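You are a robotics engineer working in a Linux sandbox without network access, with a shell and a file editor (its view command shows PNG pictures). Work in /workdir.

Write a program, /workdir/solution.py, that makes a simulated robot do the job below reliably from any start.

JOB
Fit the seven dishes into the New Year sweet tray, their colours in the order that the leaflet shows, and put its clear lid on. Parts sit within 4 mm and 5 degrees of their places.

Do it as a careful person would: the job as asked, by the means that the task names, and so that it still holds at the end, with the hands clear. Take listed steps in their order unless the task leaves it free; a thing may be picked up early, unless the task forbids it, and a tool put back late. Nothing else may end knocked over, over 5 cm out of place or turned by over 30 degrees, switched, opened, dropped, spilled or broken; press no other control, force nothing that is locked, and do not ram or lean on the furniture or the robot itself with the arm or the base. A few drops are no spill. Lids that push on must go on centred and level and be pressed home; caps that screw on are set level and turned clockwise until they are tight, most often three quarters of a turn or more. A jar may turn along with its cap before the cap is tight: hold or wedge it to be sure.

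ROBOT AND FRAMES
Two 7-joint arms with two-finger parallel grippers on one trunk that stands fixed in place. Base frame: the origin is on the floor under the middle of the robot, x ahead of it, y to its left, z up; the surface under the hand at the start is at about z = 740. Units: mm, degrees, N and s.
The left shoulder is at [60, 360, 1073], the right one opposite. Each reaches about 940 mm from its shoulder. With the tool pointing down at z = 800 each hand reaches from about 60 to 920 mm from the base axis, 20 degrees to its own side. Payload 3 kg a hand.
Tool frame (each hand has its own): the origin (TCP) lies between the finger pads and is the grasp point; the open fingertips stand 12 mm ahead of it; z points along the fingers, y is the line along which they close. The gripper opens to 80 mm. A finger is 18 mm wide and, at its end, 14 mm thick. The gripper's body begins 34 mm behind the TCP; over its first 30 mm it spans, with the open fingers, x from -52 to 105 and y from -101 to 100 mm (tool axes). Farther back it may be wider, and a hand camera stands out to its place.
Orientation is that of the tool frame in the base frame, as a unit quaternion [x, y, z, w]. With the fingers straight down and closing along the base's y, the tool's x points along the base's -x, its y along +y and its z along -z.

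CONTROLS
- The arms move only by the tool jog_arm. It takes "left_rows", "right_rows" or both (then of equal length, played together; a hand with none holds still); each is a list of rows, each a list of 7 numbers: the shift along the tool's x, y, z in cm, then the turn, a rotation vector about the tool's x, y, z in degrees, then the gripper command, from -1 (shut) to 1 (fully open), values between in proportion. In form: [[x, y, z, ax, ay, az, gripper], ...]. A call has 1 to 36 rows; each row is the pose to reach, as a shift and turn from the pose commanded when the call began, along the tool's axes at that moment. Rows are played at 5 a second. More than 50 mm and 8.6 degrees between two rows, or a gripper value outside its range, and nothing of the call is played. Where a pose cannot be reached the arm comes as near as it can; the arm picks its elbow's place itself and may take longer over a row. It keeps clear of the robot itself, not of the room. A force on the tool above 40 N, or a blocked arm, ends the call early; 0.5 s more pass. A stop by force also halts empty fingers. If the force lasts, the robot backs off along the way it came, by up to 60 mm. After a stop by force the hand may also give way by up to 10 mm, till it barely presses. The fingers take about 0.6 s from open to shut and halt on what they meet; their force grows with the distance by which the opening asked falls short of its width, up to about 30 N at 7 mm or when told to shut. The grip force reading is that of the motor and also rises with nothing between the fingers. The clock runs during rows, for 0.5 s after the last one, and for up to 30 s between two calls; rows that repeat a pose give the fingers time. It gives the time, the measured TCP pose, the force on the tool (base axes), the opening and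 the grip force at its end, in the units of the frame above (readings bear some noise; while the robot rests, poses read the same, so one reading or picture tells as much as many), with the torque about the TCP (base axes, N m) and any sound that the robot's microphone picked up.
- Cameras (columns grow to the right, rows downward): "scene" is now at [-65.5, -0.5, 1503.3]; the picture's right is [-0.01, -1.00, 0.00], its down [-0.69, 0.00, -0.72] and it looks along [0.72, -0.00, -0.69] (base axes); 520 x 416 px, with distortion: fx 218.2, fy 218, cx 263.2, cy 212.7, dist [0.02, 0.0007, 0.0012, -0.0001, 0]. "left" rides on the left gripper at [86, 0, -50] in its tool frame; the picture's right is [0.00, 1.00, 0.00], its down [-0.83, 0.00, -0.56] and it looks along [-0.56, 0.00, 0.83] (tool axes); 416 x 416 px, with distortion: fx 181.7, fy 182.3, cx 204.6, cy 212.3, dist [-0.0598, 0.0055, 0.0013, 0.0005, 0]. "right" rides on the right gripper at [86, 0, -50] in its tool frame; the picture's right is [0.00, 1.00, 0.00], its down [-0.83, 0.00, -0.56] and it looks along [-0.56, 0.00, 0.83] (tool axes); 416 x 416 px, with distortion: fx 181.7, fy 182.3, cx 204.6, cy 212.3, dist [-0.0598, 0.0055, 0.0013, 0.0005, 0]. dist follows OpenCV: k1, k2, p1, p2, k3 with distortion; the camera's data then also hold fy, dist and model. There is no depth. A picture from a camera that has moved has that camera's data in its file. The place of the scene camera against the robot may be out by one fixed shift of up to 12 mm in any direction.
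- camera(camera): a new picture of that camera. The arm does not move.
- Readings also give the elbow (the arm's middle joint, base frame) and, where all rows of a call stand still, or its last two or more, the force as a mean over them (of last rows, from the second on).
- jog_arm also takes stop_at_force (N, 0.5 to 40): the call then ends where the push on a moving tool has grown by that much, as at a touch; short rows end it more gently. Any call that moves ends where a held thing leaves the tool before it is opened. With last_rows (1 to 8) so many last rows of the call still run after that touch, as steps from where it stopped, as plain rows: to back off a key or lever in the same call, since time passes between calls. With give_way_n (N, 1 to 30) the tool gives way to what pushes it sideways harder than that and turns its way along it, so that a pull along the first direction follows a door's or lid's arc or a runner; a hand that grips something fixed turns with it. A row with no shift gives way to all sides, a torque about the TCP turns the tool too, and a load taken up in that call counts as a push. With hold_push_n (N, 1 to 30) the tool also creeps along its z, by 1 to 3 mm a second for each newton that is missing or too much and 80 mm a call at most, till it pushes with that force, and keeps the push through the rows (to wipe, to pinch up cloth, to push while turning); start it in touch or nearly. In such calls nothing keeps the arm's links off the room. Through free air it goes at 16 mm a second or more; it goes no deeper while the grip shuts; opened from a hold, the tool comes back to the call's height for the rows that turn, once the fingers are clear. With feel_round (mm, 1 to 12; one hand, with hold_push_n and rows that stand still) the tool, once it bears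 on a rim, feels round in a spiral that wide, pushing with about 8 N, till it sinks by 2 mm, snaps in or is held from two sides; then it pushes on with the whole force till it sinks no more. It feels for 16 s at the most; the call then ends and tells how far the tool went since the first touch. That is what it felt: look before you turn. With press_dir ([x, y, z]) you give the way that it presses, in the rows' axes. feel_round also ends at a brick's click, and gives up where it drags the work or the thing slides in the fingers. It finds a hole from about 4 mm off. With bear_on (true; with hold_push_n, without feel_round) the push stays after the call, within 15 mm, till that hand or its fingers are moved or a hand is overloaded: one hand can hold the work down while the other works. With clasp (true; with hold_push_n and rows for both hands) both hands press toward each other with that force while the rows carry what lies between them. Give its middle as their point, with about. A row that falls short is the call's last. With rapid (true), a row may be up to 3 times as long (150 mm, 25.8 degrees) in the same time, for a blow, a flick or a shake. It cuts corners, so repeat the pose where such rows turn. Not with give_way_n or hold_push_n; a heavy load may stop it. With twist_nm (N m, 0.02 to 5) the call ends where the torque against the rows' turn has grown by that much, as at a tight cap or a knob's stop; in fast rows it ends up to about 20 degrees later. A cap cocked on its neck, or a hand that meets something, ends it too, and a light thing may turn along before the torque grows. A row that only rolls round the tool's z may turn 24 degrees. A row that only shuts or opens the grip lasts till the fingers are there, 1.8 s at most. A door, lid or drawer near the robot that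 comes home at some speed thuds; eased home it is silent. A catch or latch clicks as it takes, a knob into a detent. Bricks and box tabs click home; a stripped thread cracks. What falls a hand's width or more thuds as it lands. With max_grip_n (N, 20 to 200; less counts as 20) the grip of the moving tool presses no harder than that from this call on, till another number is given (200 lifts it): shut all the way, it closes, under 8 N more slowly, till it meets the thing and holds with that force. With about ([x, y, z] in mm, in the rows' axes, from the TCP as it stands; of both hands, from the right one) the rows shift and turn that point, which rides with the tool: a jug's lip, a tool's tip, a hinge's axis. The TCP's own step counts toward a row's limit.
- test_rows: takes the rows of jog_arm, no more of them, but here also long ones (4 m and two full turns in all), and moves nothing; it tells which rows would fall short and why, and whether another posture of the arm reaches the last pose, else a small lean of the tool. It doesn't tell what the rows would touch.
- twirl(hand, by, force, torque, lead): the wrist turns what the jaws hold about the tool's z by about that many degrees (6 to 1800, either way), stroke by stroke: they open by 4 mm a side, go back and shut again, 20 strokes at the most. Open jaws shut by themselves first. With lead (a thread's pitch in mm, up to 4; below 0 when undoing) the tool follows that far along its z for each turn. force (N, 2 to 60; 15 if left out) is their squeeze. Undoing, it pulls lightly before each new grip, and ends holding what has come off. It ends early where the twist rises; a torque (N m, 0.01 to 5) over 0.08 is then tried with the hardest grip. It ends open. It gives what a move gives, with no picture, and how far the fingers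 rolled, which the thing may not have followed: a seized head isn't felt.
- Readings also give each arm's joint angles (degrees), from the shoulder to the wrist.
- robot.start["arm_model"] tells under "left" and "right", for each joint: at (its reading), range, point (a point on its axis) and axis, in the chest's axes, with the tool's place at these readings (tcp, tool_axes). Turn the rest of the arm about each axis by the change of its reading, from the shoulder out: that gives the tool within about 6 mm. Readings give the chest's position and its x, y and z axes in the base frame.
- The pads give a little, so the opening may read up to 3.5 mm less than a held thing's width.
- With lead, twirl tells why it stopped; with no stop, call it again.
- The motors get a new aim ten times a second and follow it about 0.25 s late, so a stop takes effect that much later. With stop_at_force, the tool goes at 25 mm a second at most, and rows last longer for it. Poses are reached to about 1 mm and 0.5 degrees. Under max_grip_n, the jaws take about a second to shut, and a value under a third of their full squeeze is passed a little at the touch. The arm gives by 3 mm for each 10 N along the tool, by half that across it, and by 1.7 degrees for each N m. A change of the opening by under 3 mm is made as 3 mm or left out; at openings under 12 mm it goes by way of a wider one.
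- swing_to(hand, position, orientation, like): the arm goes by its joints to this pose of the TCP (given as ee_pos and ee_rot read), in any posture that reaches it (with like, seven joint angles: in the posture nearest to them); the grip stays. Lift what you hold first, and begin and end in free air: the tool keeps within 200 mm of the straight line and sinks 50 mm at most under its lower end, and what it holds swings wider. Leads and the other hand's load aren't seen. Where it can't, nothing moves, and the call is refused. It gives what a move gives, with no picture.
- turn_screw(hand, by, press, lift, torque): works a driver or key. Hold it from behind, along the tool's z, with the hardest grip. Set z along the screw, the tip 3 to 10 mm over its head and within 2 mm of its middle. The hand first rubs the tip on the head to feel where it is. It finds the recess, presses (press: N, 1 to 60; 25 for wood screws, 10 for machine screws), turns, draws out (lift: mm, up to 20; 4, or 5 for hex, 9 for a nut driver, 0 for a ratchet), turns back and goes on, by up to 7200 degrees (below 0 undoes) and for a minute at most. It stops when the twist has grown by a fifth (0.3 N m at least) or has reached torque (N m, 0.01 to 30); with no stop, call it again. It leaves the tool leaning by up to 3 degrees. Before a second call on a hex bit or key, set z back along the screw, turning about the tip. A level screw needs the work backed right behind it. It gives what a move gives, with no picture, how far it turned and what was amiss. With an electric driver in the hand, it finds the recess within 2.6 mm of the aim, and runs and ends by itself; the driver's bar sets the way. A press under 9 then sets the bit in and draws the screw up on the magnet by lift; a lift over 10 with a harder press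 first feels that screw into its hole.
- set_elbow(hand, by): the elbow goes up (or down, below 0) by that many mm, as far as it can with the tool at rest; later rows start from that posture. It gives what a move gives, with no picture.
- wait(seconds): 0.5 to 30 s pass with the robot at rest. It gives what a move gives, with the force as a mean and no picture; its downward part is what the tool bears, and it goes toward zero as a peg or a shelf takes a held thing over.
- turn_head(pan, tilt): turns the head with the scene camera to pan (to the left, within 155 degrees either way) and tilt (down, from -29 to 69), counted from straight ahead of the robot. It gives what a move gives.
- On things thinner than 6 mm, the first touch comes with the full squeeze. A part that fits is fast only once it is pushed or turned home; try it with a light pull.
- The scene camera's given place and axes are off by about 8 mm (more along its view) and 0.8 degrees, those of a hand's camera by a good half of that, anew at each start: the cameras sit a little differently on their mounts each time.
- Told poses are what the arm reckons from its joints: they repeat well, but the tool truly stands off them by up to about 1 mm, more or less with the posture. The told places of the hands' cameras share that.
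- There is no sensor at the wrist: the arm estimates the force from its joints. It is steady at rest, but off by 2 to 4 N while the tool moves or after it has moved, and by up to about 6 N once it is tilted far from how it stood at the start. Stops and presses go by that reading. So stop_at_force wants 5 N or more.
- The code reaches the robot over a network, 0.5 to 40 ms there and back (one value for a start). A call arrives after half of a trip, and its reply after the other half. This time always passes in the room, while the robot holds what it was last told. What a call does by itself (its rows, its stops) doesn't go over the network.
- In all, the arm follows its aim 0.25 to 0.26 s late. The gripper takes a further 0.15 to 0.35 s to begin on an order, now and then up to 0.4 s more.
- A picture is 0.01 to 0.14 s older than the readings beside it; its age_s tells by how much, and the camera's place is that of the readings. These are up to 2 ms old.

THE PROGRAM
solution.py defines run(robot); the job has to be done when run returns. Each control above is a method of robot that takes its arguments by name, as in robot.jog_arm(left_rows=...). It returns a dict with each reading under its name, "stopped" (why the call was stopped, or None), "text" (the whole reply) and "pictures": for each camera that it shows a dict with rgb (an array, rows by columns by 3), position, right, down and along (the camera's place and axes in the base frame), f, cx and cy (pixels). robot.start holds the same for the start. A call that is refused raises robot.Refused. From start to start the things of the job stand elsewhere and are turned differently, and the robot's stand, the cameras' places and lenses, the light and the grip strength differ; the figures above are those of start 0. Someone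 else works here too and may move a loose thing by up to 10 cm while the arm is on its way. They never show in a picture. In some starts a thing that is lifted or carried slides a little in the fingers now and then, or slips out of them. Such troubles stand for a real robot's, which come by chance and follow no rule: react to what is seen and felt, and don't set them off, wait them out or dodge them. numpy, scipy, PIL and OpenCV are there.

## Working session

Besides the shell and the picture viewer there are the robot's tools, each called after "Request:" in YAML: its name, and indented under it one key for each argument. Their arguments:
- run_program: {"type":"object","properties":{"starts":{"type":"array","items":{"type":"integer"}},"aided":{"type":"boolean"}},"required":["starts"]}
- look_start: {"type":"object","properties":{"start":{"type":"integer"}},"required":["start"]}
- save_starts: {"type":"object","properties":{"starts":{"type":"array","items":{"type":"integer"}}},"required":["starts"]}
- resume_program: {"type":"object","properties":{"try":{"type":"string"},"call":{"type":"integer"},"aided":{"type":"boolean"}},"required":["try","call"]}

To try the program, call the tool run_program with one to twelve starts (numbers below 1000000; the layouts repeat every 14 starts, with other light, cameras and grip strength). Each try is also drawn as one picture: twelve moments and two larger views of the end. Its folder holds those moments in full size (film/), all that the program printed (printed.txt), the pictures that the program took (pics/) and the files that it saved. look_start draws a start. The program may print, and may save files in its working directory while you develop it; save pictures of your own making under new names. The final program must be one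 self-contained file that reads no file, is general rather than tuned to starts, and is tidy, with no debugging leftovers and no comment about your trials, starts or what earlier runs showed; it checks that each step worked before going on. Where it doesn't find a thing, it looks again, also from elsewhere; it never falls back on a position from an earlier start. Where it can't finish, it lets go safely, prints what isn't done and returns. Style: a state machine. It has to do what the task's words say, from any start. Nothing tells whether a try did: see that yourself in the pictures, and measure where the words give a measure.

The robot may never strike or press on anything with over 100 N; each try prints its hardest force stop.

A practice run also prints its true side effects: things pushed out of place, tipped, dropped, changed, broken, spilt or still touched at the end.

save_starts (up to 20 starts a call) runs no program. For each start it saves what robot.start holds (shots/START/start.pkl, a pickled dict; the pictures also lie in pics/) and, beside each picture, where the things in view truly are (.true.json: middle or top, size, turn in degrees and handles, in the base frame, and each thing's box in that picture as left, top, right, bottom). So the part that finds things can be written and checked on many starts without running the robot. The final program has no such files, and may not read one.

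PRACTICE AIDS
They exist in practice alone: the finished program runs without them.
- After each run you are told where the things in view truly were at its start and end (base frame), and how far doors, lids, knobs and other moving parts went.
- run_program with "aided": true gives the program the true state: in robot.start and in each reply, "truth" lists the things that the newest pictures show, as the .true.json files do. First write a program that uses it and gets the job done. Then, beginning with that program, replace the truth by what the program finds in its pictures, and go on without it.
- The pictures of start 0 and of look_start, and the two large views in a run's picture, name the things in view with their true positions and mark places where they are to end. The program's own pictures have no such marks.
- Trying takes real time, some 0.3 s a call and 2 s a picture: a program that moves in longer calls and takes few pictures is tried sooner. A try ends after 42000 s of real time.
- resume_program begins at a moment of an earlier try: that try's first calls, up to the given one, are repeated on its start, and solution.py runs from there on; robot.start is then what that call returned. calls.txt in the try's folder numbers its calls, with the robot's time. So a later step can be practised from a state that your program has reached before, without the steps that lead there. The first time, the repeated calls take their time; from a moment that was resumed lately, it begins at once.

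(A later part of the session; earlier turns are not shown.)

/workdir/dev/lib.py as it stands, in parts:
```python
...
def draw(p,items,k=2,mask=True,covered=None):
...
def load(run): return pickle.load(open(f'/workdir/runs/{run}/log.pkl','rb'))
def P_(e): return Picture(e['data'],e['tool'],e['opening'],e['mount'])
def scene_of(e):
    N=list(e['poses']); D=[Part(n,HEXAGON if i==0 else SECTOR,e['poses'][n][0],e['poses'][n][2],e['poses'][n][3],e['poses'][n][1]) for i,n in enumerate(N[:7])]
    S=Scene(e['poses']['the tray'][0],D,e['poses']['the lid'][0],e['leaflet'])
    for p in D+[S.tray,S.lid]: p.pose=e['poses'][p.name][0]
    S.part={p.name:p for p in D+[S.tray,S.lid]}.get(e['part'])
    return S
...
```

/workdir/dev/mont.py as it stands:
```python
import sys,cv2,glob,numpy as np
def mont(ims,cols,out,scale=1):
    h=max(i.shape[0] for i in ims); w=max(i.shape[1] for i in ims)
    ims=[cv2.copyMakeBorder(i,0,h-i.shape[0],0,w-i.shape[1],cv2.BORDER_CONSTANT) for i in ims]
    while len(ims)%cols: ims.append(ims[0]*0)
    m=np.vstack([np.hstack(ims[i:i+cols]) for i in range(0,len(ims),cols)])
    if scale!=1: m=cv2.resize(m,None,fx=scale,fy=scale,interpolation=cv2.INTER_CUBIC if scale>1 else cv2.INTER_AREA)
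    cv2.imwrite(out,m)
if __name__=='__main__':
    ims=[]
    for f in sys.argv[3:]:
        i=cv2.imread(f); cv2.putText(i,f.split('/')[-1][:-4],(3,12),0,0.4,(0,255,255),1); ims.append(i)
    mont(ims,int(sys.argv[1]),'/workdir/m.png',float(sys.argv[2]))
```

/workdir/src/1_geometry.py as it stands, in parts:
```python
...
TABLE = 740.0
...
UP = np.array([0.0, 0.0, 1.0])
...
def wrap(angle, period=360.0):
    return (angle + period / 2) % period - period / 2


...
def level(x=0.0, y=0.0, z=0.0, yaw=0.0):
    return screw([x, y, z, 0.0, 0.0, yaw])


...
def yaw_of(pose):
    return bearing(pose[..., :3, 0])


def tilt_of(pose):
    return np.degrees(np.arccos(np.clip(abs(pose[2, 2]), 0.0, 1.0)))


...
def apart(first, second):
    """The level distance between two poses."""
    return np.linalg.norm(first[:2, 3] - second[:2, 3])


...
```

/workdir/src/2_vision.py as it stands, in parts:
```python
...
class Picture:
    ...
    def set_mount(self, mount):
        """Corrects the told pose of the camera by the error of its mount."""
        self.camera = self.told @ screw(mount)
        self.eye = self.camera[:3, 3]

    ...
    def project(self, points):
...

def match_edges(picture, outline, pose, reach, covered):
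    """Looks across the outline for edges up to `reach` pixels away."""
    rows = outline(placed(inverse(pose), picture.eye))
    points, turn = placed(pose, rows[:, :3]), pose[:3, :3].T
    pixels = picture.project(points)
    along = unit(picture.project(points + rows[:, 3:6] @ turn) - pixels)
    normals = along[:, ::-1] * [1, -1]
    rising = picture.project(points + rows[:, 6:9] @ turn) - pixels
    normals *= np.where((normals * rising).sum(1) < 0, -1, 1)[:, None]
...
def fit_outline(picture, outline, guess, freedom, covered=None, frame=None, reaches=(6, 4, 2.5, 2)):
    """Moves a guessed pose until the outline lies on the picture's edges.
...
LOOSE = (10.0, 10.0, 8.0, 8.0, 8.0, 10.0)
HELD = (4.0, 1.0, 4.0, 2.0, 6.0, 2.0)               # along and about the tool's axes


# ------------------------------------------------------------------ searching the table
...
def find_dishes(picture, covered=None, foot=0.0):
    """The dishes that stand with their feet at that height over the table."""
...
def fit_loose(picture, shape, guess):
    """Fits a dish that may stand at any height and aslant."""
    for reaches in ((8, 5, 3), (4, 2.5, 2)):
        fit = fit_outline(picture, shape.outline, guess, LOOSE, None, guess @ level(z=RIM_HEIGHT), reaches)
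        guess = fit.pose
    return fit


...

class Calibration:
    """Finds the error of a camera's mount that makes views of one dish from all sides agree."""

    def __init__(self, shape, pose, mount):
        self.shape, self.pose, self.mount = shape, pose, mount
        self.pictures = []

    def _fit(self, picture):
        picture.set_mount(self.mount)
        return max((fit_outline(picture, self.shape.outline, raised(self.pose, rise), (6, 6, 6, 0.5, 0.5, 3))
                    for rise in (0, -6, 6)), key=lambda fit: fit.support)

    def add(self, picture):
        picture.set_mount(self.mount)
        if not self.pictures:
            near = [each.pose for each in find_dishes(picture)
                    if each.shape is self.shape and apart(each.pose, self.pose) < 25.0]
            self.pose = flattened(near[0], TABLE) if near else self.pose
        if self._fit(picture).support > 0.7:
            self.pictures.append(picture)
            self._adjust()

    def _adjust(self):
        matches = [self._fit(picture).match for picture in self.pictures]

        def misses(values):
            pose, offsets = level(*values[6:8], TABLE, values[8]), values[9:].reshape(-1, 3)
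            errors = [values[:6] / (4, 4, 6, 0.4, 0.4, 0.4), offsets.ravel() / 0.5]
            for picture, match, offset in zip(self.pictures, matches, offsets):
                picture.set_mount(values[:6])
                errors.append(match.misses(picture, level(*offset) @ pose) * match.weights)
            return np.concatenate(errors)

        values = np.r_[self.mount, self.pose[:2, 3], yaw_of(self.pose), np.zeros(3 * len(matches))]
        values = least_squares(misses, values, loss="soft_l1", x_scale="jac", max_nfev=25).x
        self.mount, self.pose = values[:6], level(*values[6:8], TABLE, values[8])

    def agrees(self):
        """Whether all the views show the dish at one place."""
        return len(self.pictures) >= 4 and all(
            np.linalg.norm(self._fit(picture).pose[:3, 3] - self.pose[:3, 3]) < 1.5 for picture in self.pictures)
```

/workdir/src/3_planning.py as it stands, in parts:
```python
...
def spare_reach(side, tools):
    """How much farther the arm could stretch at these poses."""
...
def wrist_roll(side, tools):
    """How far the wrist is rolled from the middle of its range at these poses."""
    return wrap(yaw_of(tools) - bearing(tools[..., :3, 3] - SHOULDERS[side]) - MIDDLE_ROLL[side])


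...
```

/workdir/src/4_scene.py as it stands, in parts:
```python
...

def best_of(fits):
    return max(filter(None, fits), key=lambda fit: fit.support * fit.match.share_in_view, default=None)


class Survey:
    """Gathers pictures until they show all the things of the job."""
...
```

View /workdir/start0/pics/000_scene.png

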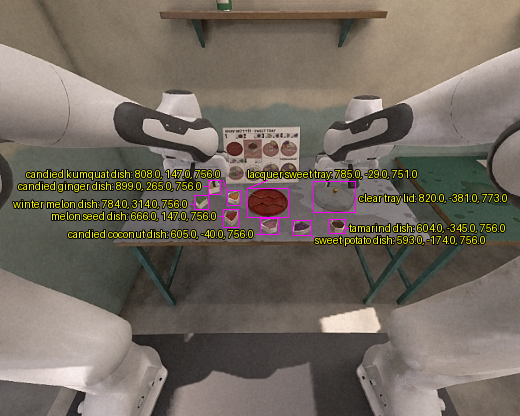

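Request:
run_program:
  starts: [5,8]
  aided: true

```text
start 5: the program ran to its end; ended at 222 s after 105 calls; force stops 0; side effects: none; picture: runs/016_start5/film.png
truly, at the start (base frame, mm): lacquer sweet tray middle [809.0, -89.0, 751.0], turned -96.0 degrees; melon seed dish middle [722.0, 136.0, 756.0], turned -72.0 degrees; candied ginger dish middle [842.0, 262.0, 756.0], turned 82.0 degrees; sweet potato dish middle [614.0, -210.0, 756.0], turned -167.0 degrees; candied kumquat dish middle [908.0, 121.0, 756.0], turned -80.0 degrees; winter melon dish middle [688.0, 281.0, 756.0], turned 76.0 degrees; candied coconut dish middle [631.0, -40.0, 756.0], turned -12.0 degrees; tamarind dish middle [599.0, -349.0, 756.0], turned -95.0 degrees; clear tray lid middle [821.0, -348.0, 773.0], turned -83.0 degrees
truly, at the end (base frame, mm): lacquer sweet tray middle [763.0, -99.0, 751.0], turned -114.0 degrees; melon seed dish middle [737.0, -158.0, 765.0], turned -113.0 degrees; candied ginger dish middle [842.0, 262.0, 756.0], turned 82.0 degrees; sweet potato dish middle [614.0, -210.0, 756.0], turned -167.0 degrees; candied kumquat dish middle [908.0, 121.0, 756.0], turned -80.0 degrees; winter melon dish middle [688.0, 281.0, 756.0], turned 76.0 degrees; candied coconut dish middle [631.0, -40.0, 756.0], turned -12.0 degrees; tamarind dish middle [763.0, -99.0, 765.0], turned -114.0 degrees; clear tray lid middle [821.0, -348.0, 773.0], turned -83.0 degrees
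3.0 t0 z790.0 tray(762.2 -99.5 740.0 y-113.4 t0.0) TRUE swee [763.0, -98.0] y-114.0 t0 z740.0 rel(0.7 -0.5 41.0 y0.0 t0.6) 
     #59 jog 7 [712.6, -175.4, 804.6] F [-1.0, -0.3, -0.6] w 2.3  
     #60 jog 21 [712.4, -176.4, 785.8] F [-0.8, -0.4, 1.8] w 2.3  
     #61 jog 2 [712.4, -176.4, 785.7] F [-1.2, -0.6, 3.9] w 2.3  
#61 lower>let_go (736.5 -158.7 748.7 y-113.3 t0.2) 
#65 check>choose (736.7 -158.3 748.7 y-113.1 t0.6) TRUE seed [737.0, -158.0] y-113.0 t0 z749.0 tray(762.4 -99.3 740.0 y-113.4 t0.0) TRUE swee [763.0, -99.0] y-114.0 t0 z740.0 rel(0.3 -0.2 -0.3 y0.2 t0.6) SEATED 
#67 choose>calibrate the far right dish left STAGE tilt 15 m74/134 roll -124/109 cost 2.4 goal (650.0 75.0 740.0 y-60.0 t0.0) 
     #92 jog 21 [840.5, 258.0, 859.4] F [-0.1, 1.4, 0.4] w 80.0  time: 192.1 left_ee_pos: [840.5, 258.0, 859.4] left_ee_rot: [0.597, 0.794, 0.066, -0.09] left_ft_force: [-0.1, 1.4, 0.4] left_moment: [-0.27, -0.11, 0.04] left_width: 80.0 left_gripper_force: 0.1 left
     #93 jog 11 [840.3, 258.0, 859.7] F [-0.3, 0.9, -0.1] w 80.0  time: 192.8 left_ee_pos: [840.3, 258.0, 859.7] left_ee_rot: [0.594, 0.796, 0.066, -0.09] left_ft_force: [-0.3, 0.9, -0.1] left_moment: [-0.26, -0.12, -0.03] left_width: 80.0 left_gripper_force: 0.1 le
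     #101 jog 21 [613.7, -214.6, 860.2] F [1.0, 0.4, -0.3] w 80.0  time: 214.1 left_ee_pos: [613.7, -214.6, 860.2] left_ee_rot: [0.884, 0.453, 0.105, -0.05] left_ft_force: [1.0, 0.4, -0.3] left_moment: [-0.11, 0.01, -0.1] left_width: 80.0 left_gripper_force: 0.0 left
     #102 jog 11 [613.1, -214.4, 860.1] F [0.5, 0.4, 0.0] w 80.0  time: 214.8 left_ee_pos: [613.1, -214.4, 860.1] left_ee_rot: [0.882, 0.457, 0.106, -0.051] left_ft_force: [0.5, 0.4, 0.0] left_moment: [-0.12, -0.12, -0.14] left_width: 80.0 left_gripper_force: 0.0 le
     #103 jog 21 [609.8, -211.6, 860.2] F [0.3, -1.5, 0.3] w 80.0  time: 215.8 left_ee_pos: [609.8, -211.6, 860.2] left_ee_rot: [0.852, 0.509, 0.104, -0.055] left_ft_force: [0.3, -1.5, 0.3] left_moment: [0.0, -0.16, -0.09] left_width: 80.0 left_gripper_force: 0.0 lef
     #104 jog 21 [605.1, -208.7, 858.9] F [-0.4, -0.7, 0.1] w 80.0  time: 216.8 left_ee_pos: [605.1, -208.7, 858.9] left_ee_rot: [0.823, 0.556, 0.098, -0.061] left_ft_force: [-0.4, -0.7, 0.1] left_moment: [0.07, -0.13, -0.08] left_width: 80.0 left_gripper_force: 0.0 l
Stopped: can't calibrate the left camera.
Not in place: the far right dish, the far left dish, the left dish, the near left dish, the near right dish, the lid.
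#105 give_up>None

start 8: the program ran to its end; ended at 112 s after 51 calls; force stops 0; side effects: none; picture: runs/016_start8/film.png
truly, at the start (base frame, mm): lacquer sweet tray middle [799.0, -45.0, 751.0], turned -92.0 degrees; melon seed dish middle [697.0, 161.0, 756.0], turned -83.0 degrees; candied ginger dish middle [872.0, 270.0, 756.0], turned 81.0 degrees; sweet potato dish middle [600.0, -192.0, 756.0], turned -154.0 degrees; candied kumquat dish middle [831.0, 140.0, 756.0], turned -126.0 degrees; winter melon dish middle [727.0, 279.0, 756.0], turned 114.0 degrees; candied coconut dish middle [623.0, 16.0, 756.0], turned 4.0 degrees; tamarind dish middle [600.0, -375.0, 756.0], turned -84.0 degrees; clear tray lid middle [815.0, -337.0, 773.0], turned -97.0 degrees
truly, at the end (base frame, mm): lacquer sweet tray middle [799.0, -45.0, 751.0], turned -92.0 degrees; melon seed dish middle [697.0, 161.0, 756.0], turned -83.0 degrees; candied ginger dish middle [872.0, 270.0, 756.0], turned 81.0 degrees; sweet potato dish middle [600.0, -192.0, 756.0], turned -154.0 degrees; candied kumquat dish middle [831.0, 140.0, 756.0], turned -126.0 degrees; winter melon dish middle [727.0, 279.0, 756.0], turned 114.0 degrees; candied coconut dish middle [623.0, 16.0, 756.0], turned 4.0 degrees; tamarind dish middle [600.0, -375.0, 756.0], turned -84.0 degrees; clear tray lid middle [815.0, -337.0, 773.0], turned -97.0 degrees
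#12 survey>choose 
   the middle dish (589.9 -371.7 740.0 y36.3 t0.0) h21 s0.43 TRUE tama [600.0, -375.0] y-84.0 t0 z740.0
   the right dish (693.5 165.1 740.0 y-82.9 t0.0) h3 s0.62 TRUE seed [697.0, 161.0] y-83.0 t0 z740.0
   the far right dish (865.6 272.8 740.0 y80.8 t0.0) h44 s0.53 TRUE ging [872.0, 270.0] y81.0 t0 z740.0
   the far left dish (588.8 -190.3 740.0 y-153.1 t0.0) h-65 s0.34 TRUE pota [600.0, -192.0] y-154.0 t0 z740.0
   the left dish (826.3 144.4 740.0 y-126.4 t0.0) h28 s0.69 TRUE kumq [831.0, 140.0] y-126.0 t0 z740.0
   the near left dish (723.1 283.3 740.0 y113.9 t0.0) h100 s0.42 TRUE melo [727.0, 279.0] y114.0 t0 z740.0
   the near right dish (618.8 19.6 740.0 y4.3 t0.0) h-15 s0.29 TRUE coco [623.0, 16.0] y4.0 t0 z740.0
   the tray (790.0 -39.8 740.0 y-91.7 t0.0)  TRUE swee [799.0, -45.0] y-92.0 t0 z740.0
   the lid (813.7 -333.7 740.0 y0.0 t0.0)  TRUE tray [815.0, -337.0] y-97.0 t0 z740.0 [13.5s]
#12 choose>calibrate the tray right STAGE tilt 10 m102/128 roll 40/61 cost 2.5 goal (760.0 -29.8 740.0 y-71.7 t0.0) 
     #47 jog 21 [688.2, 158.1, 861.4] F [-0.2, -0.7, -1.4] w 80.0  time: 104.6 left_ee_pos: [480.8, 450.9, 1018.2] left_ee_rot: [0.002, 1.0, -0.001, 0.002] left_ft_force: [-1.4, 0.2, 0.4] left_moment: [0.06, -0.07, -0.04] left_width: 80.0 left_gripper_force: 0.1 left
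     #48 jog 15 [687.1, 158.4, 861.3] F [0.8, -1.0, -0.7] w 80.0  time: 105.3 left_ee_pos: [480.6, 451.1, 1018.2] left_ee_rot: [0.002, 1.0, -0.001, 0.002] left_ft_force: [-1.4, 0.2, 0.3] left_moment: [0.07, -0.08, -0.05] left_width: 80.0 left_gripper_force: 0.0 left
     #49 jog 21 [686.3, 157.3, 861.0] F [0.0, -0.2, -1.3] w 80.0  time: 106.0 left_ee_pos: [480.6, 451.1, 1018.3] left_ee_rot: [0.002, 1.0, -0.001, 0.002] left_ft_force: [-1.4, 0.3, 0.4] left_moment: [0.05, -0.1, -0.04] left_width: 80.0 left_gripper_force: 0.2 left_
     #50 jog 21 [686.2, 157.0, 861.0] F [0.1, -0.7, -0.6] w 80.0  time: 107.0 left_ee_pos: [480.6, 451.2, 1018.1] left_ee_rot: [0.002, 1.0, -0.001, 0.002] left_ft_force: [-1.2, -0.4, -0.5] left_moment: [0.11, -0.13, -0.01] left_width: 80.0 left_gripper_force: 0.1 le
Stopped: can't calibrate the right camera.
Not in place: the middle dish, the right dish, the far right dish, the far left dish, the left dish, the near left dish, the near right dish, the lid.
#51 give_up>None
```

```bash
cd /workdir && cut -c1-260 runs/016_start5/printed.txt; echo; cat runs/016_start5/calls.txt | cut -c1-200 | sed -n 1,200p | tail -50
```

```text
#12 survey>choose 
   the middle dish (595.2 -351.2 740.0 y25.3 t0.0) h24 s0.45 TRUE tama [599.0, -349.0] y-95.0 t0 z740.0
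   the right dish (717.8 134.7 740.0 y-71.6 t0.0) h4 s0.62 TRUE seed [722.0, 136.0] y-72.0 t0 z740.0
   the far right dish (829.4 262.7 740.0 y81.7 t0.0) h46 s0.53 TRUE ging [842.0, 262.0] y82.0 t0 z740.0
   the far left dish (609.9 -212.9 740.0 y-166.4 t0.0) h-64 s0.32 TRUE pota [614.0, -210.0] y-167.0 t0 z740.0
   the left dish (904.4 117.3 740.0 y-80.4 t0.0) h28 s0.68 TRUE kumq [908.0, 121.0] y-80.0 t0 z740.0
   the near left dish (676.8 281.2 740.0 y76.1 t0.0) h97 s0.38 TRUE melo [688.0, 281.0] y76.0 t0 z740.0
   the near right dish (626.6 -42.2 740.0 y-11.3 t0.0) h-15 s0.31 TRUE coco [631.0, -40.0] y-12.0 t0 z740.0
   the tray (804.5 -90.8 740.0 y-96.1 t0.0)  TRUE swee [809.0, -89.0] y-96.0 t0 z740.0
   the lid (813.6 -348.5 740.0 y0.0 t0.0)  TRUE tray [821.0, -348.0] y-83.0 t0 z740.0 [13.2s]
#12 choose>calibrate the tray right STAGE tilt 10 m107/129 roll 39/16 cost 2.4 goal (764.5 -100.8 740.0 y-116.1 t0.0) 
#21 calibrate>choose [1.21, 3.11, -0.23, -0.16, 0.01, 0.01] 
#21 choose>approach the tray right STAGE tilt 10 m107/129 roll 39/16 cost 2.4 goal (764.5 -100.8 740.0 y-116.1 t0.0) 
#24 approach>grip (808.6 -88.6 740.0 y-96.2 t0.0) TRUE swee [809.0, -89.0] y-96.0 t0 z740.0 
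     #26 jog 9 [717.9, -126.4, 766.8] F [-0.7, 1.4, -0.2] w 23.8  
#27 grip>draw w5.9 
     #28 jog 21 [681.4, -110.9, 766.7] F [0.6, -0.8, -0.6] w 5.9  
     #29 jog 9 [666.2, -105.5, 766.5] F [0.3, -0.6, 1.5] w 5.9  
#29 draw>let_go  
#33 check>choose (762.3 -98.3 740.0 y-114.1 t0.0) TRUE swee [763.0, -98.0] y-114.0 t0 z740.0 
#33 choose>approach the middle dish right final tilt 15 m306/63 roll 60/20 cost 0.3 goal (762.3 -98.3 749.0 y5.9 t0.0) 
#35 approach>grip (598.3 -349.5 740.0 y25.2 t0.0) TRUE tama [599.0, -349.0] y-95.0 t0 z740.0 
     #37 jog 9 [571.9, -358.5, 776.8] F [-1.9, 0.9, 0.2] w 19.9  
#38 grip>lift w2.0 
#40 carry>align w2.0 
     held: slip [-0.2  0.4  0.8] [ 0.1 -0.7 -0.3] sup 0.98
     tray sup 0.73 view 0.77 n188 (761.9 -98.9 740.8 y-114.0 t0.1)
     tray sup 0.73 view 0.78 n188 (761.9 -98.9 740.8 y-114.0 t0.1)
#41 align>lower (763.1 -98.8 790.1 y5.9 t0.7) TRUE tama [764.0, -100.0] y-114.0 t0 z790.0 tray(761.9 -98.9 740.0 y-114.0 t0.0) TRUE swee [763.0, -98.0] y-114.0 t0 z740.0 rel(-0.5 1.0 41.1 y119.9 t0.7) 
     #43 jog 7 [734.1, -98.7, 805.0] F [-1.4, 0.1, -1.2] w 2.0  
     #44 jog 21 [734.3, -98.0, 786.4] F [-1.5, 0.7, 2.8] w 2.0  
     #45 jog 2 [734.4, -98.3, 786.0] F [-2.5, 1.0, 6.3] w 2.0  
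#45 lower>let_go (762.2 -98.3 748.8 y6.2 t0.3) 
#49 check>choose (762.1 -99.8 749.7 y5.9 t0.9) TRUE tama [763.0, -99.0] y-114.0 t0 z749.0 tray(761.9 -99.4 740.0 y-114.0 t0.0) TRUE swee [763.0, -98.0] y-114.0 t0 z740.0 rel(0.3 0.4 0.7 y120.0 t0.9) SEATED 
#49 choose>approach the right dish right final tilt 20 m54/164 roll 101/78 cost 0.3 goal (735.9 -157.8 749.0 y-114.0 t0.0) 
#51 approach>grip (721.7 135.9 740.0 y-71.6 t0.0) TRUE seed [722.0, 136.0] y-72.0 t0 z740.0 
     #53 jog 9 [715.8, 105.7, 776.6] F [-0.5, -0.9, -0.3] w 20.3  
#54 grip>lift w2.3 
#56 carry>align w2.3 
     held: slip [-0.2  0.8  0.2] [-0.1  0.3 -0.3] sup 0.86
#57 align>lower (736.0 -158.6 790.0 y-113.4 t0.6) TRUE seed [737.0, -158.0] y-113.0 t0 z790.0 tray(762.2 -99.5 740.0 y-113.4 t0.0) TRUE swee [763.0, -98.0] y-114.0 t0 z740.0 rel(0.7 -0.5 41.0 y0.0 t0.6) 
     #59 jog 7 [712.6, -175.4, 804.6] F [-1.0, -0.3, -0.6] w 2.3  
     #60 jog 21 [712.4, -176.4, 785.8] F [-0.8, -0.4, 1.8] w 2.3  
     #61 jog 2 [712.4, -176.4, 785.7] F [-1.2, -0.6, 3.9] w 2.3  
#61 lower>let_go (736.5 -158.7 748.7 y-113.3 t0.2) 
#65 check>choose (736.7 -158.3 748.7 y-113.1 t0.6) TRUE seed [737.0, -158.0] y-113.0 t0 z749.0 tray(762.4 -99.3 740.0 y-113.4 t0.0) TRUE swee [763.0, -99.0] y-114.0 t0 z740.0 rel(0.3 -0.2 -0.3 y0.2 t0.6) SEATED 
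#67 choose>calibrate the far right dish left STAGE tilt 15 m74/134 roll -124/109 cost 2.4 goal (650.0 75.0 740.0 y-60.0 t0.0) 
     #92 jog 21 [840.5, 258.0, 859.4] F [-0.1, 1.4, 0.4] w 80.0  time: 192.1 left_ee_pos: [840.5, 258.0, 859.4] left_ee_rot: [0.597, 0.794, 0.066, -0.09] left_ft_force: [-0.1, 1.4, 0.4] left_moment: [-0.27, -0.11, 0.04] left_width: 80.0 left_gripper_force: 0.1
     #93 jog 11 [840.3, 258.0, 859.7] F [-0.3, 0.9, -0.1] w 80.0  time: 192.8 left_ee_pos: [840.3, 258.0, 859.7] left_ee_rot: [0.594, 0.796, 0.066, -0.09] left_ft_force: [-0.3, 0.9, -0.1] left_moment: [-0.26, -0.12, -0.03] left_width: 80.0 left_gripper_force: 
     #101 jog 21 [613.7, -214.6, 860.2] F [1.0, 0.4, -0.3] w 80.0  time: 214.1 left_ee_pos: [613.7, -214.6, 860.2] left_ee_rot: [0.884, 0.453, 0.105, -0.05] left_ft_force: [1.0, 0.4, -0.3] left_moment: [-0.11, 0.01, -0.1] left_width: 80.0 left_gripper_force: 0
     #102 jog 11 [613.1, -214.4, 860.1] F [0.5, 0.4, 0.0] w 80.0  time: 214.8 left_ee_pos: [613.1, -214.4, 860.1] left_ee_rot: [0.882, 0.457, 0.106, -0.051] left_ft_force: [0.5, 0.4, 0.0] left_moment: [-0.12, -0.12, -0.14] left_width: 80.0 left_gripper_force: 
     #103 jog 21 [609.8, -211.6, 860.2] F [0.3, -1.5, 0.3] w 80.0  time: 215.8 left_ee_pos: [609.8, -211.6, 860.2] left_ee_rot: [0.852, 0.509, 0.104, -0.055] left_ft_force: [0.3, -1.5, 0.3] left_moment: [0.0, -0.16, -0.09] left_width: 80.0 left_gripper_force: 
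     #104 jog 21 [605.1, -208.7, 858.9] F [-0.4, -0.7, 0.1] w 80.0  time: 216.8 left_ee_pos: [605.1, -208.7, 858.9] left_ee_rot: [0.823, 0.556, 0.098, -0.061] left_ft_force: [-0.4, -0.7, 0.1] left_moment: [0.07, -0.13, -0.08] left_width: 80.0 left_gripper_forc
Stopped: can't calibrate the left camera.
Not in place: the far right dish, the far left dish, the left dish, the near left dish, the near right dish, the lid.
#105 give_up>None  

56 115.2 s jog_arm
57 115.2 s camera
58 116.2 s jog_arm
59 118.2 s jog_arm
60 122.9 s jog_arm
61 123.8 s jog_arm
62 125.8 s jog_arm
63 127.7 s jog_arm
64 129.1 s jog_arm
65 129.1 s camera
66 135.1 s jog_arm
67 136.2 s jog_arm
68 140.6 s jog_arm
69 140.6 s camera
70 145.1 s jog_arm
71 145.1 s camera
72 149.9 s jog_arm
73 151.8 s jog_arm
74 151.8 s camera
75 155.0 s jog_arm
76 155.1 s camera
77 159.8 s jog_arm
78 162.6 s jog_arm
79 162.6 s camera
80 166.8 s jog_arm
81 166.8 s camera
82 171.6 s jog_arm
83 173.6 s jog_arm
84 173.6 s camera
85 176.8 s jog_arm
86 176.8 s camera
87 181.6 s jog_arm
88 182.7 s jog_arm
89 182.8 s camera
90 187.7 s jog_arm
91 187.7 s camera
92 192.1 s jog_arm
93 192.8 s jog_arm
94 197.9 s jog_arm
95 197.9 s camera
96 202.7 s jog_arm
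97 205.8 s jog_arm
98 205.9 s camera
99 210.0 s jog_arm
100 210.0 s camera
101 214.1 s jog_arm
102 214.8 s jog_arm
103 215.8 s jog_arm
104 216.8 s jog_arm
105 221.6 s jog_arm
```

```bash
cd /workdir && grep -n "short" runs/016_start5/printed.txt | head -3; python - <<'E'
import re
for l in open('/workdir/runs/016_start5/printed.txt'):
    if '#92' in l or '#101' in l: print(l)
E
cd dev && cat > t6.py <<'E'
from lib import *
for run in sys.argv[1:]:
    L=[e for e in load(run) if e['state']=='calibrate']
    print(run,len(L),[ (e['n'],e['side']) for e in L])
    ims=[]
    for e in L:
        ims.append(draw(P_(e),[],k=1))
    cv2.imwrite('/tmp/a.png',np.vstack([np.hstack((ims+[ims[0]*0]*4)[i:i+4]) for i in range(0,len(ims),4)]))
E
python t6.py 016_start8; cp /tmp/a.png ../m.png
```

```text
     #92 jog 21 [840.5, 258.0, 859.4] F [-0.1, 1.4, 0.4] w 80.0  time: 192.1 left_ee_pos: [840.5, 258.0, 859.4] left_ee_rot: [0.597, 0.794, 0.066, -0.09] left_ft_force: [-0.1, 1.4, 0.4] left_moment: [-0.27, -0.11, 0.04] left_width: 80.0 left_gripper_force: 0.1 left

     #101 jog 21 [613.7, -214.6, 860.2] F [1.0, 0.4, -0.3] w 80.0  time: 214.1 left_ee_pos: [613.7, -214.6, 860.2] left_ee_rot: [0.884, 0.453, 0.105, -0.05] left_ft_force: [1.0, 0.4, -0.3] left_moment: [-0.11, 0.01, -0.1] left_width: 80.0 left_gripper_force: 0.0 left

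016_start8 14 [(14, 'right'), (16, 'right'), (19, 'right'), (21, 'right'), (24, 'right'), (26, 'right'), (29, 'right'), (31, 'right'), (34, 'right'), (36, 'right'), (39, 'right'), (41, 'right'), (44, 'right'), (46, 'right')]
```

View /workdir/m.png

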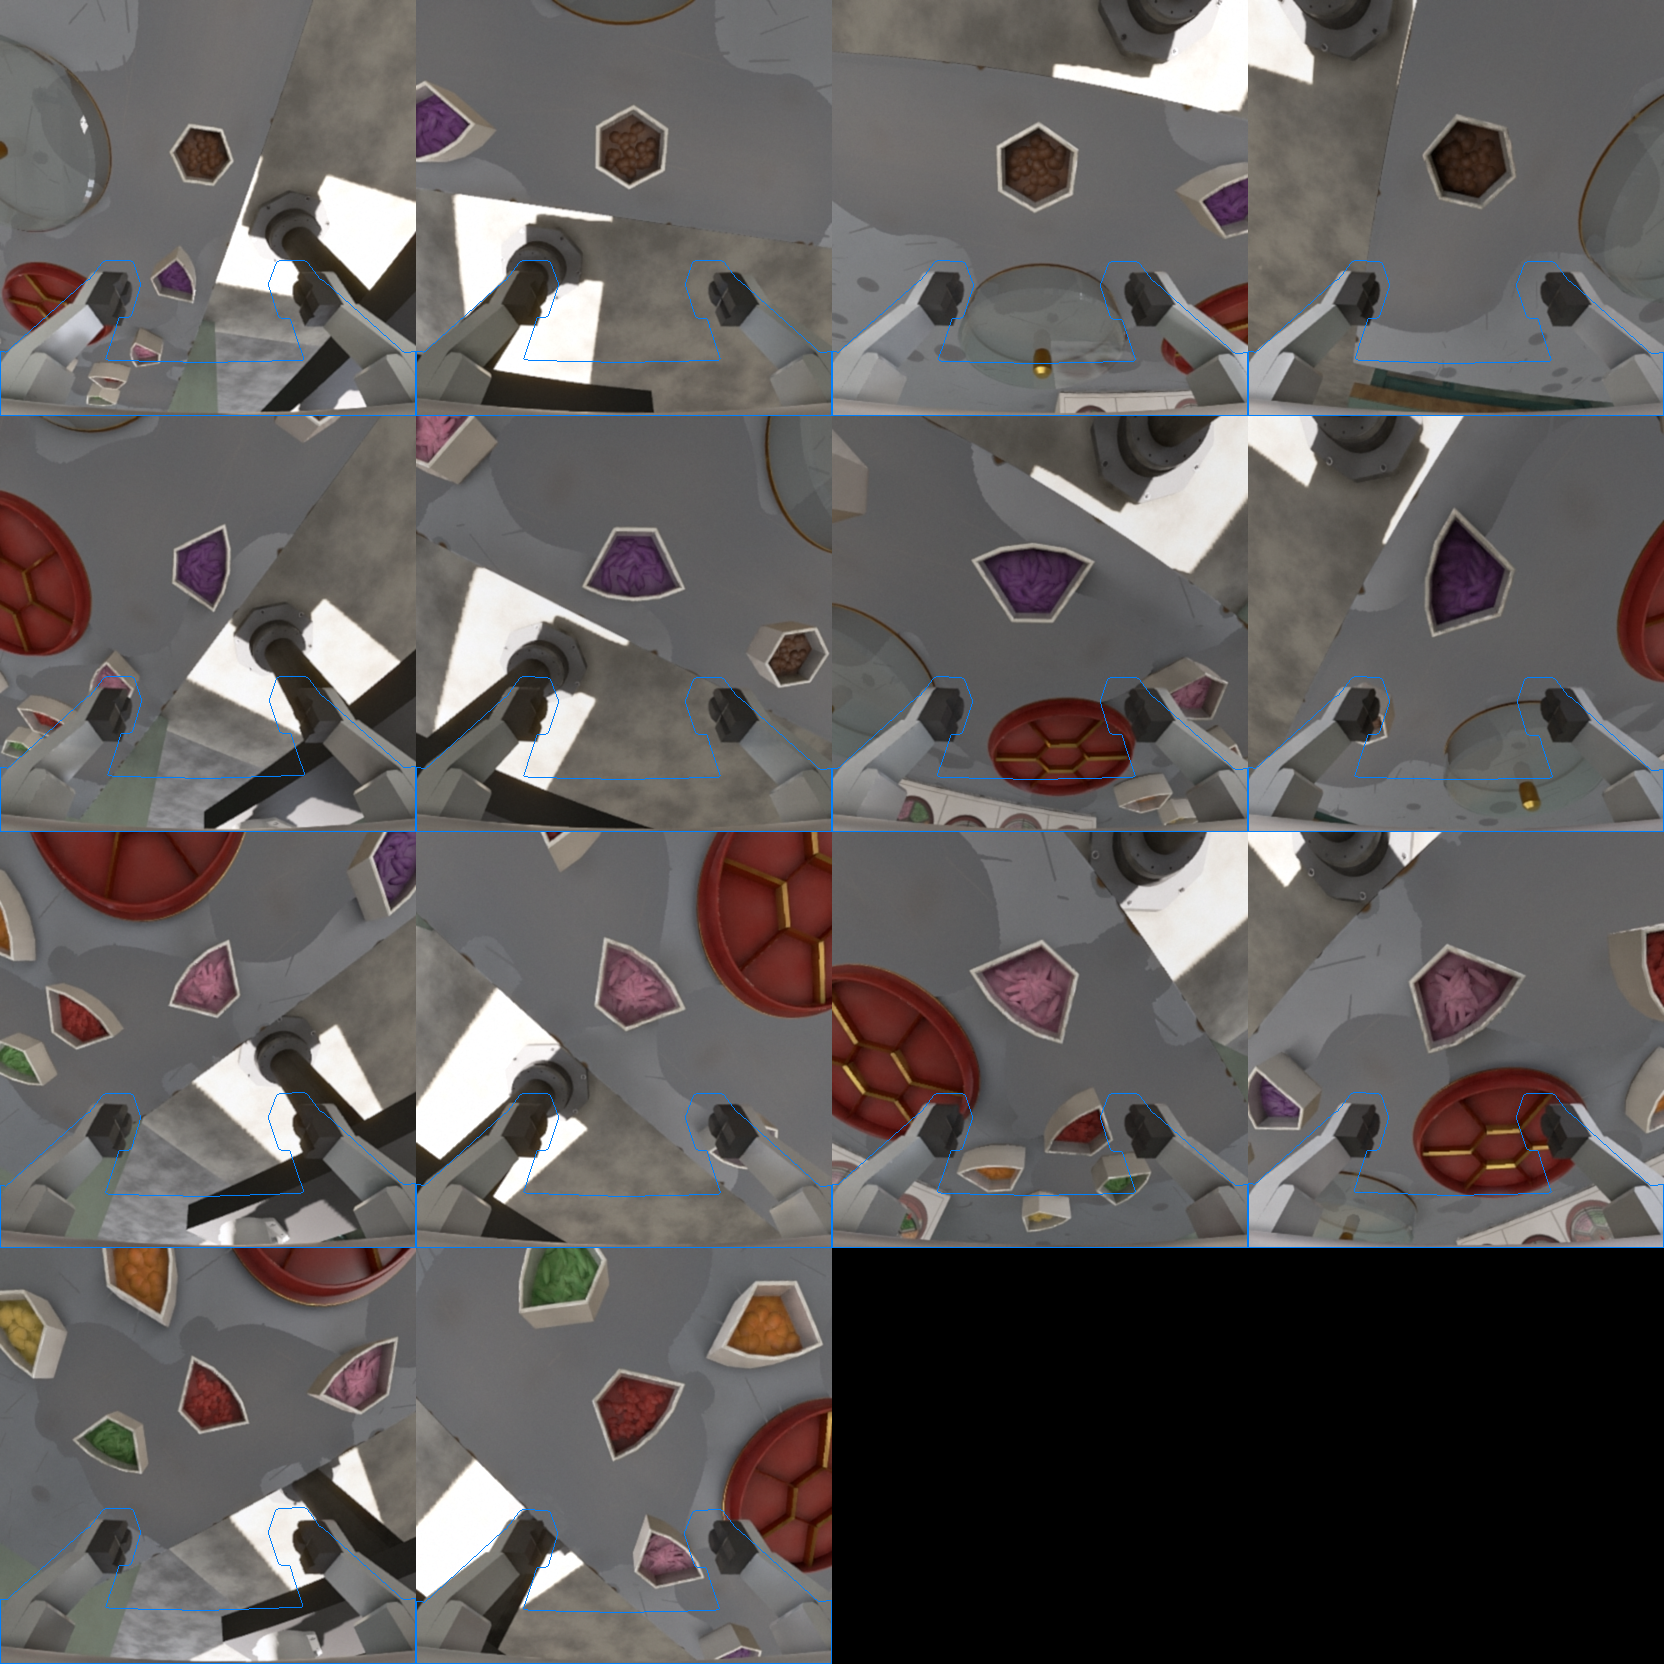

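```bash
cd /workdir/dev && cat > t6.py <<'E'
from lib import *
for run in sys.argv[1:]:
    L=[e for e in load(run) if e['state']=='calibrate']
    groups=[]
    for e in L:
        p=P_(e); S=scene_of(e)
        d=min(S.dishes,key=lambda d:np.linalg.norm(p.project(d.pose[:3,3]+UP*33)-[204,160]))
        if not groups or groups[-1][0]!=(e['side'],d.name): groups.append(((e['side'],d.name),d,[]))
        groups[-1][2].append(e)
    for key,d,es in groups:
        C=Calibration(d.shape,d.pose,np.zeros(6))
        for e in es: C.add(P_(e))
        t=min(es[-1]['truth'].values(),key=lambda t:np.linalg.norm(np.array(t['centre'][:2])-C.pose[:2,3]))
        print(run,key,len(es),len(C.pictures),'mount',C.mount,'pose',C.pose[:2,3],'true',t['centre'][:2])
        for p in C.pictures:
            f=C._fit(p); print('     ',f.pose[:3,3]-C.pose[:3,3],'%.1f sup %.2f tilt %.1f'%(wrap(yaw_of(f.pose)-yaw_of(C.pose)),f.support,tilt_of(f.pose)))
E
python t6.py 016_start8 016_start5 011_start0
```

```text
016_start8 ('right', 'the middle dish') 4 1 mount [ 0.   -1.11 12.57  0.01 -0.01 -0.  ] pose [ 596.42 -380.94] true [600.0, -375.0]
      [-0.    0.01 -0.02] 0.0 sup 1.00 tilt 0.0
016_start8 ('right', 'the far left dish') 4 3 mount [-3.79  2.84 15.13 -0.17 -0.06 -0.  ] pose [ 598.91 -192.31] true [600.0, -192.0]
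      [-0.05 -0.07 -1.02] 0.2 sup 1.00 tilt 0.0
      [0.11 0.06 0.19] 0.0 sup 1.00 tilt 0.1
      [-0.16  0.02  0.15] -0.1 sup 1.00 tilt 0.1
016_start8 ('right', 'the near right dish') 4 1 mount [-0.01 -1.14 12.78 -0.01  0.02  0.01] pose [623.17   9.14] true [623.0, 16.0]
      [0. 0. 0.] 0.0 sup 1.00 tilt 0.0
016_start8 ('right', 'the right dish') 2 2 mount [-2.73  2.53 12.02 -0.19 -0.27 -0.08] pose [697.17 160.24] true [697.0, 161.0]
      [-0.01 -0.19  2.22] 0.5 sup 1.00 tilt 0.0
      [1.21 1.17 3.11] 0.5 sup 1.00 tilt 0.0
016_start5 ('right', 'the middle dish') 4 4 mount [ 1.21  3.11 -0.23 -0.16  0.01  0.01] pose [ 599.14 -349.32] true [599.0, -349.0]
      [-0.15  0.01  0.08] 0.1 sup 1.00 tilt 0.0
      [ 0.2   0.2  -0.01] -0.1 sup 1.00 tilt 0.0
      [-0.09  0.03 -0.09] -0.0 sup 1.00 tilt 0.0
      [ 0.01 -0.27 -0.23] 0.1 sup 0.97 tilt 0.0
016_start5 ('left', 'the near left dish') 4 1 mount [ 0.   -0.95  6.95 -0.04  0.    0.  ] pose [690.75 289.64] true [688.0, 281.0]
      [0.01 0.01 0.04] -0.0 sup 0.98 tilt 0.1
016_start5 ('left', 'the near right dish') 4 1 mount [ 0.01 -0.89  6.28  0.01 -0.02 -0.01] pose [637.23 -33.7 ] true [631.0, -40.0]
      [0.01 0.01 0.14] 0.0 sup 1.00 tilt 0.0
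016_start5 ('left', 'the far right dish') 3 1 mount [-0.01 -0.91  6.57 -0.02  0.01  0.  ] pose [844.73 270.2 ] true [842.0, 262.0]
      [-0.    0.02  0.04] 0.0 sup 1.00 tilt 0.0
016_start5 ('left', 'the far left dish') 2 2 mount [ 0.44  6.57  9.83 -0.11 -0.07 -0.02] pose [ 613.95 -209.72] true [614.0, -210.0]
      [-0.01 -0.01 -0.36] -0.2 sup 1.00 tilt 0.0
      [ 0.02 -0.28  0.82] -0.3 sup 1.00 tilt 0.0
011_start0 ('right', 'the middle dish') 4 4 mount [-0.13 -0.7   7.12  0.12 -0.03  0.01] pose [ 603.63 -346.23] true [604.0, -345.0]
      [-0.23  0.23  0.16] 0.1 sup 1.00 tilt 0.0
      [ 0.3  -0.01  0.07] 0.0 sup 1.00 tilt 0.0
      [-0.   -0.11  0.01] 0.1 sup 1.00 tilt 0.0
      [-0.08 -0.14 -0.22] 0.0 sup 0.98 tilt 0.0
```

```bash
cd /workdir/dev && cat > t7.py <<'E'
from lib import *
for side,p,q in (('left',[840.5, 258.0, 859.4],[0.597, 0.794, 0.066, -0.09]),('left',[613.7, -214.6, 860.2],[0.884, 0.453, 0.105, -0.05]),('left',[605.1, -208.7, 858.9],[0.823, 0.556, 0.098, -0.061])):
    T=level(*p); T[:3,:3]=Rotation.from_quat(q).as_matrix()
    print(side,yaw_of(T),tilt_of(T),spare_reach(side,T),wrist_roll(side,T))
E
python t7.py; ls ../runs/016_start5; grep -c . ../runs/016_start5/calls.txt; sed -n 88,96p ../runs/016_start5/calls.txt; python - <<'E'
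import pickle
s=pickle.load(open('/workdir/shots/0/start.pkl','rb'))
import pprint; pprint.pprint(s['arm_model'],width=200)
print(s.keys())
E
```

```text
left 106.10426284928519 12.820357769903197 -0.2537964969658333 -11.450207256902956
left 54.31151749675419 13.355608707705942 0.6120447904643243 -24.62728879513631
left 68.1427238883513 13.258710565376715 0.007425549758295347 -10.643433328564157
calls.txt
film
film.png
log.pkl
pics
printed.txt
solution.py
105
88 182.7 s jog_arm
89 182.8 s camera
90 187.7 s jog_arm
91 187.7 s camera
92 192.1 s jog_arm
93 192.8 s jog_arm
94 197.9 s jog_arm
95 197.9 s camera
96 202.7 s jog_arm
{'left': {'at': [12.73, -6.56, 5.01, 129.13, 0.67, 57.42, 17.29],
          'axis': [[0.0, 0.0, -1.0], [0.2204, 0.9754, 0.0], [0.1114, -0.0252, -0.9935], [0.3041, 0.9526, 0.01], [-0.8043, 0.2511, 0.5386], [0.2981, 0.9545, 0.0001], [0.0001, -0.0001, 1.0]],
          'point': [[60.0, 360.0, 0.0], [60.0, 360.0, 0.0], [24.8, 368.0, 313.9], [102.8, 342.9, 323.3], [453.8, 232.3, 186.0], [453.8, 232.3, 186.0], [537.8, 206.1, 79.0]],
          'range': [[-164.0, 164.0], [-99.0, 99.0], [-164.0, 164.0], [6.0, 174.0], [-164.0, 164.0], [-33.0, 179.0], [-209.0, 119.0]],
          'slides': [False, False, False, False, False, False, False],
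          'tcp': [537.8, 206.1, -21.0],
          'tool_axes': [[-1.0, 0.0009, 0.0001], [0.0009, 1.0, 0.0001], [-0.0001, 0.0001, -1.0]]},
 'right': {'at': [4.03, -3.91, 4.68, 129.4, 0.36, 54.47, 8.53],
           'axis': [[0.0, 0.0, 1.0], [-0.0703, 0.9975, 0.0], [-0.068, -0.0048, 0.9977], [-0.1513, 0.9885, -0.0056], [0.8052, 0.12, -0.5807], [-0.1478, 0.989, -0.0005], [0.0006, -0.0004, -1.0]],
           'point': [[60.0, -360.0, 0.0], [60.0, -360.0, 0.0], [38.5, -361.5, 315.3], [119.9, -349.0, 320.9], [476.4, -295.3, 165.0], [476.4, -295.3, 165.0], [563.5, -282.4, 58.1]],
           'range': [[-164.0, 164.0], [-99.0, 99.0], [-164.0, 164.0], [6.0, 174.0], [-164.0, 164.0], [-33.0, 179.0], [-209.0, 119.0]],
           'slides': [False, False, False, False, False, False, False],
           'tcp': [563.5, -282.4, -41.9],
           'tool_axes': [[-1.0, 0.0006, -0.0006], [0.0006, 1.0, -0.0004], [0.0006, -0.0004, -1.0]]}}
dict_keys(['stopped', 'text', 'time', 'left_ee_pos', 'left_ee_rot', 'left_ft_force', 'left_moment', 'left_width', 'left_gripper_force', 'left_joint angles', 'left_elbow', 'right_ee_pos', 'right_ee_rot', 'right_ft_force', 'right_moment', 'right_width', 'right_gripper_force', 'right_joint angles', 'right_elbow', 'chest position', 'chest axes', 'head pan, tilt', 'pictures', 'arm_model'])
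```

```bash
cd /workdir && python - <<'E'
s=open('src/2_vision.py').read()
i=s.index('class Calibration:')
s=s[:i]+'''class Calibration:
    """Finds the error of a camera's mount that makes views of one dish from all sides agree."""

    def __init__(self, shape, pose):
        self.shape, self.pose, self.mount = shape, pose, np.zeros(6)
        self.views = []

    def add(self, picture):
        picture.set_mount(self.mount)
        shifts = itertools.product((0.0, -14.0, 14.0), repeat=2)
        guesses = [level(x, y) @ self.pose for x, y in shifts]
        guesses += [each.pose for each in find_dishes(picture)
                    if each.shape is self.shape and apart(each.pose, self.pose) < 30.0]
        fit = best_of(fit_loose(picture, self.shape, guess) for guess in guesses)
        if fit.support > 0.75:
            self.views.append((picture, fit))
            self._adjust()

    def _adjust(self):
        def misses(values):
            pose, offsets = level(*values[6:8], TABLE, values[8]), values[9:].reshape(-1, 3)
            errors = [values[:6] / MOUNT_ERROR, offsets.ravel() / 0.5]
            for (picture, fit), offset in zip(self.views, offsets):
                picture.set_mount(values[:6])
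                errors.append(fit.match.misses(picture, level(*offset) @ pose) * fit.match.weights)
            return np.concatenate(errors)

        values = np.r_[self.mount, self.pose[:2, 3], yaw_of(self.pose), np.zeros(3 * len(self.views))]
        for loss in ("linear", "soft_l1"):
            values = least_squares(misses, values, loss=loss, x_scale="jac", max_nfev=25).x
        self.mount, self.pose = values[:6], level(*values[6:8], TABLE, values[8])

    def agrees(self):
        """Whether the views are enough, and all show the dish at one place."""
        for picture, _ in self.views:
            picture.set_mount(self.mount)
            fit = fit_outline(picture, self.shape.outline, self.pose, (6, 6, 6, 0.5, 0.5, 3))
            if fit.support < 0.7 or np.linalg.norm(fit.pose[:3, 3] - self.pose[:3, 3]) > 1.5:
                return False
        return len(self.views) >= 4
'''
s=s.replace('''HELD = (4.0, 1.0, 4.0, 2.0, 6.0, 2.0)               # along and about the tool's axes
''','''HELD = (4.0, 1.0, 4.0, 2.0, 6.0, 2.0)               # along and about the tool's axes
MOUNT_ERROR = (5.0, 5.0, 8.0, 0.4, 0.4, 0.4)        # along and about the camera's axes
''')
s=s.replace('''def match_edges(''','''def best_of(fits):
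    return max(filter(None, fits), key=lambda fit: fit.support * fit.match.share_in_view, default=None)


def match_edges(''')
open('src/2_vision.py','w').write(s)
s=open('src/4_scene.py').read()
s=s.replace('''def best_of(fits):
    return max(filter(None, fits), key=lambda fit: fit.support * fit.match.share_in_view, default=None)


''','')
open('src/4_scene.py','w').write(s)
s=open('dev/t6.py').read()
s=s.replace("Calibration(d.shape,d.pose,np.zeros(6))","Calibration(d.shape,d.pose); t0=time.time()").replace("len(C.pictures)","len(C.views),C.agrees(),'%.1fs'%(time.time()-t0)").replace("""for p in C.pictures:
            f=C._fit(p);""","""for p,_ in C.views:
            p.set_mount(C.mount); f=fit_outline(p, C.shape.outline, C.pose, (6, 6, 6, 0.5, 0.5, 3));""")
open('dev/t6.py','w').write(s)
E
cd dev; python t6.py 016_start8 016_start5 011_start0
```

```text
016_start8 ('right', 'the middle dish') 4 4 False 1.9s mount [-2.89  2.73 16.06 -0.11 -0.36 -0.08] pose [ 599.53 -375.01] true [600.0, -375.0]
      [-0.36  0.28 -1.51] 0.1 sup 1.00 tilt 0.0
      [0.26 0.03 0.31] -0.1 sup 1.00 tilt 0.0
      [ 0.04 -0.21  0.11] 0.0 sup 1.00 tilt 0.1
      [-0.07  0.05  0.13] -0.1 sup 0.97 tilt 0.0
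016_start8 ('right', 'the far left dish') 4 4 True 2.3s mount [-3.46  3.09 15.29 -0.13 -0.16 -0.02] pose [ 599.1  -192.19] true [600.0, -192.0]
      [-0.29 -0.01 -1.04] 0.2 sup 1.00 tilt 0.0
      [0.25 0.17 0.19] -0.0 sup 1.00 tilt 0.0
      [0.08 0.09 0.15] 0.0 sup 1.00 tilt 0.1
      [-0.16 -0.23  0.1 ] -0.1 sup 0.98 tilt 0.1
016_start8 ('right', 'the near right dish') 4 4 True 3.3s mount [-3.18  3.09 15.47 -0.06 -0.25 -0.04] pose [622.46  15.82] true [623.0, 16.0]
      [-0.52 -0.17 -0.67] -0.1 sup 1.00 tilt 0.0
      [0.17 0.48 0.12] -0.1 sup 0.99 tilt 0.1
      [0.12 0.   0.02] 0.1 sup 1.00 tilt 0.0
      [ 0.05 -0.17  0.08] -0.0 sup 0.95 tilt 0.0
016_start8 ('right', 'the right dish') 2 2 False 1.6s mount [-4.24  2.74 15.13 -0.1  -0.17 -0.05] pose [696.97 161.65] true [697.0, 161.0]
      [-0.09 -0.01 -0.52] 0.0 sup 1.00 tilt 0.0
      [0.04 0.01 0.2 ] -0.0 sup 1.00 tilt 0.0
016_start5 ('right', 'the middle dish') 4 4 True 2.2s mount [ 1.25  3.15 -0.22 -0.15  0.    0.  ] pose [ 599.14 -349.32] true [599.0, -349.0]
      [-0.15  0.01  0.09] 0.1 sup 1.00 tilt 0.0
      [ 0.19  0.2  -0.01] -0.1 sup 1.00 tilt 0.0
      [-0.09  0.03 -0.09] -0.0 sup 1.00 tilt 0.0
      [ 0.01 -0.28 -0.2 ] 0.1 sup 0.97 tilt 0.0
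016_start5 ('left', 'the near left dish') 4 4 True 2.7s mount [-0.04  6.35 10.64 -0.14  0.07  0.03] pose [687.95 281.71] true [688.0, 281.0]
      [-0.25  0.01 -0.21] -0.1 sup 0.98 tilt 0.1
      [ 0.1  -0.19 -0.28] -0.1 sup 1.00 tilt 0.0
      [-0.06  0.17  0.02] 0.1 sup 1.00 tilt 0.1
      [ 0.14 -0.01  0.14] 0.0 sup 0.99 tilt 0.0
016_start5 ('left', 'the near right dish') 4 4 True 3.1s mount [ 0.11  5.86 10.46 -0.32  0.08  0.02] pose [630.77 -39.93] true [631.0, -40.0]
      [-0.12  0.06 -0.67] -0.1 sup 1.00 tilt 0.0
      [ 0.12 -0.11 -0.27] 0.0 sup 1.00 tilt 0.0
      [ 0.05 -0.08 -0.07] 0.2 sup 0.96 tilt 0.0
      [-0.11  0.09  0.28] -0.1 sup 1.00 tilt 0.1
016_start5 ('left', 'the far right dish') 3 3 False 2.3s mount [ 0.05  6.45 10.48 -0.15  0.13  0.04] pose [842.03 261.92] true [842.0, 262.0]
      [-0.18 -0.03 -0.39] -0.0 sup 1.00 tilt 0.0
      [ 0.22 -0.12  0.1 ] 0.0 sup 1.00 tilt 0.0
      [-0.02  0.13  0.  ] 0.0 sup 1.00 tilt 0.0
016_start5 ('left', 'the far left dish') 2 2 False 1.4s mount [ 0.39  6.6  10.31 -0.11 -0.02 -0.01] pose [ 613.85 -209.92] true [614.0, -210.0]
      [-0.05 -0.02 -0.78] 0.1 sup 1.00 tilt 0.0
      [-0.03 -0.    0.39] -0.1 sup 1.00 tilt 0.0
011_start0 ('right', 'the middle dish') 4 4 True 2.3s mount [-0.12 -0.72  7.12  0.11 -0.03  0.01] pose [ 603.62 -346.23] true [604.0, -345.0]
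      [-0.23  0.23  0.16] 0.1 sup 1.00 tilt 0.0
      [ 0.31 -0.01  0.07] 0.0 sup 1.00 tilt 0.0
      [-0.   -0.11  0.01] 0.1 sup 1.00 tilt 0.0
      [-0.06 -0.14 -0.27] 0.0 sup 0.97 tilt 0.0
```

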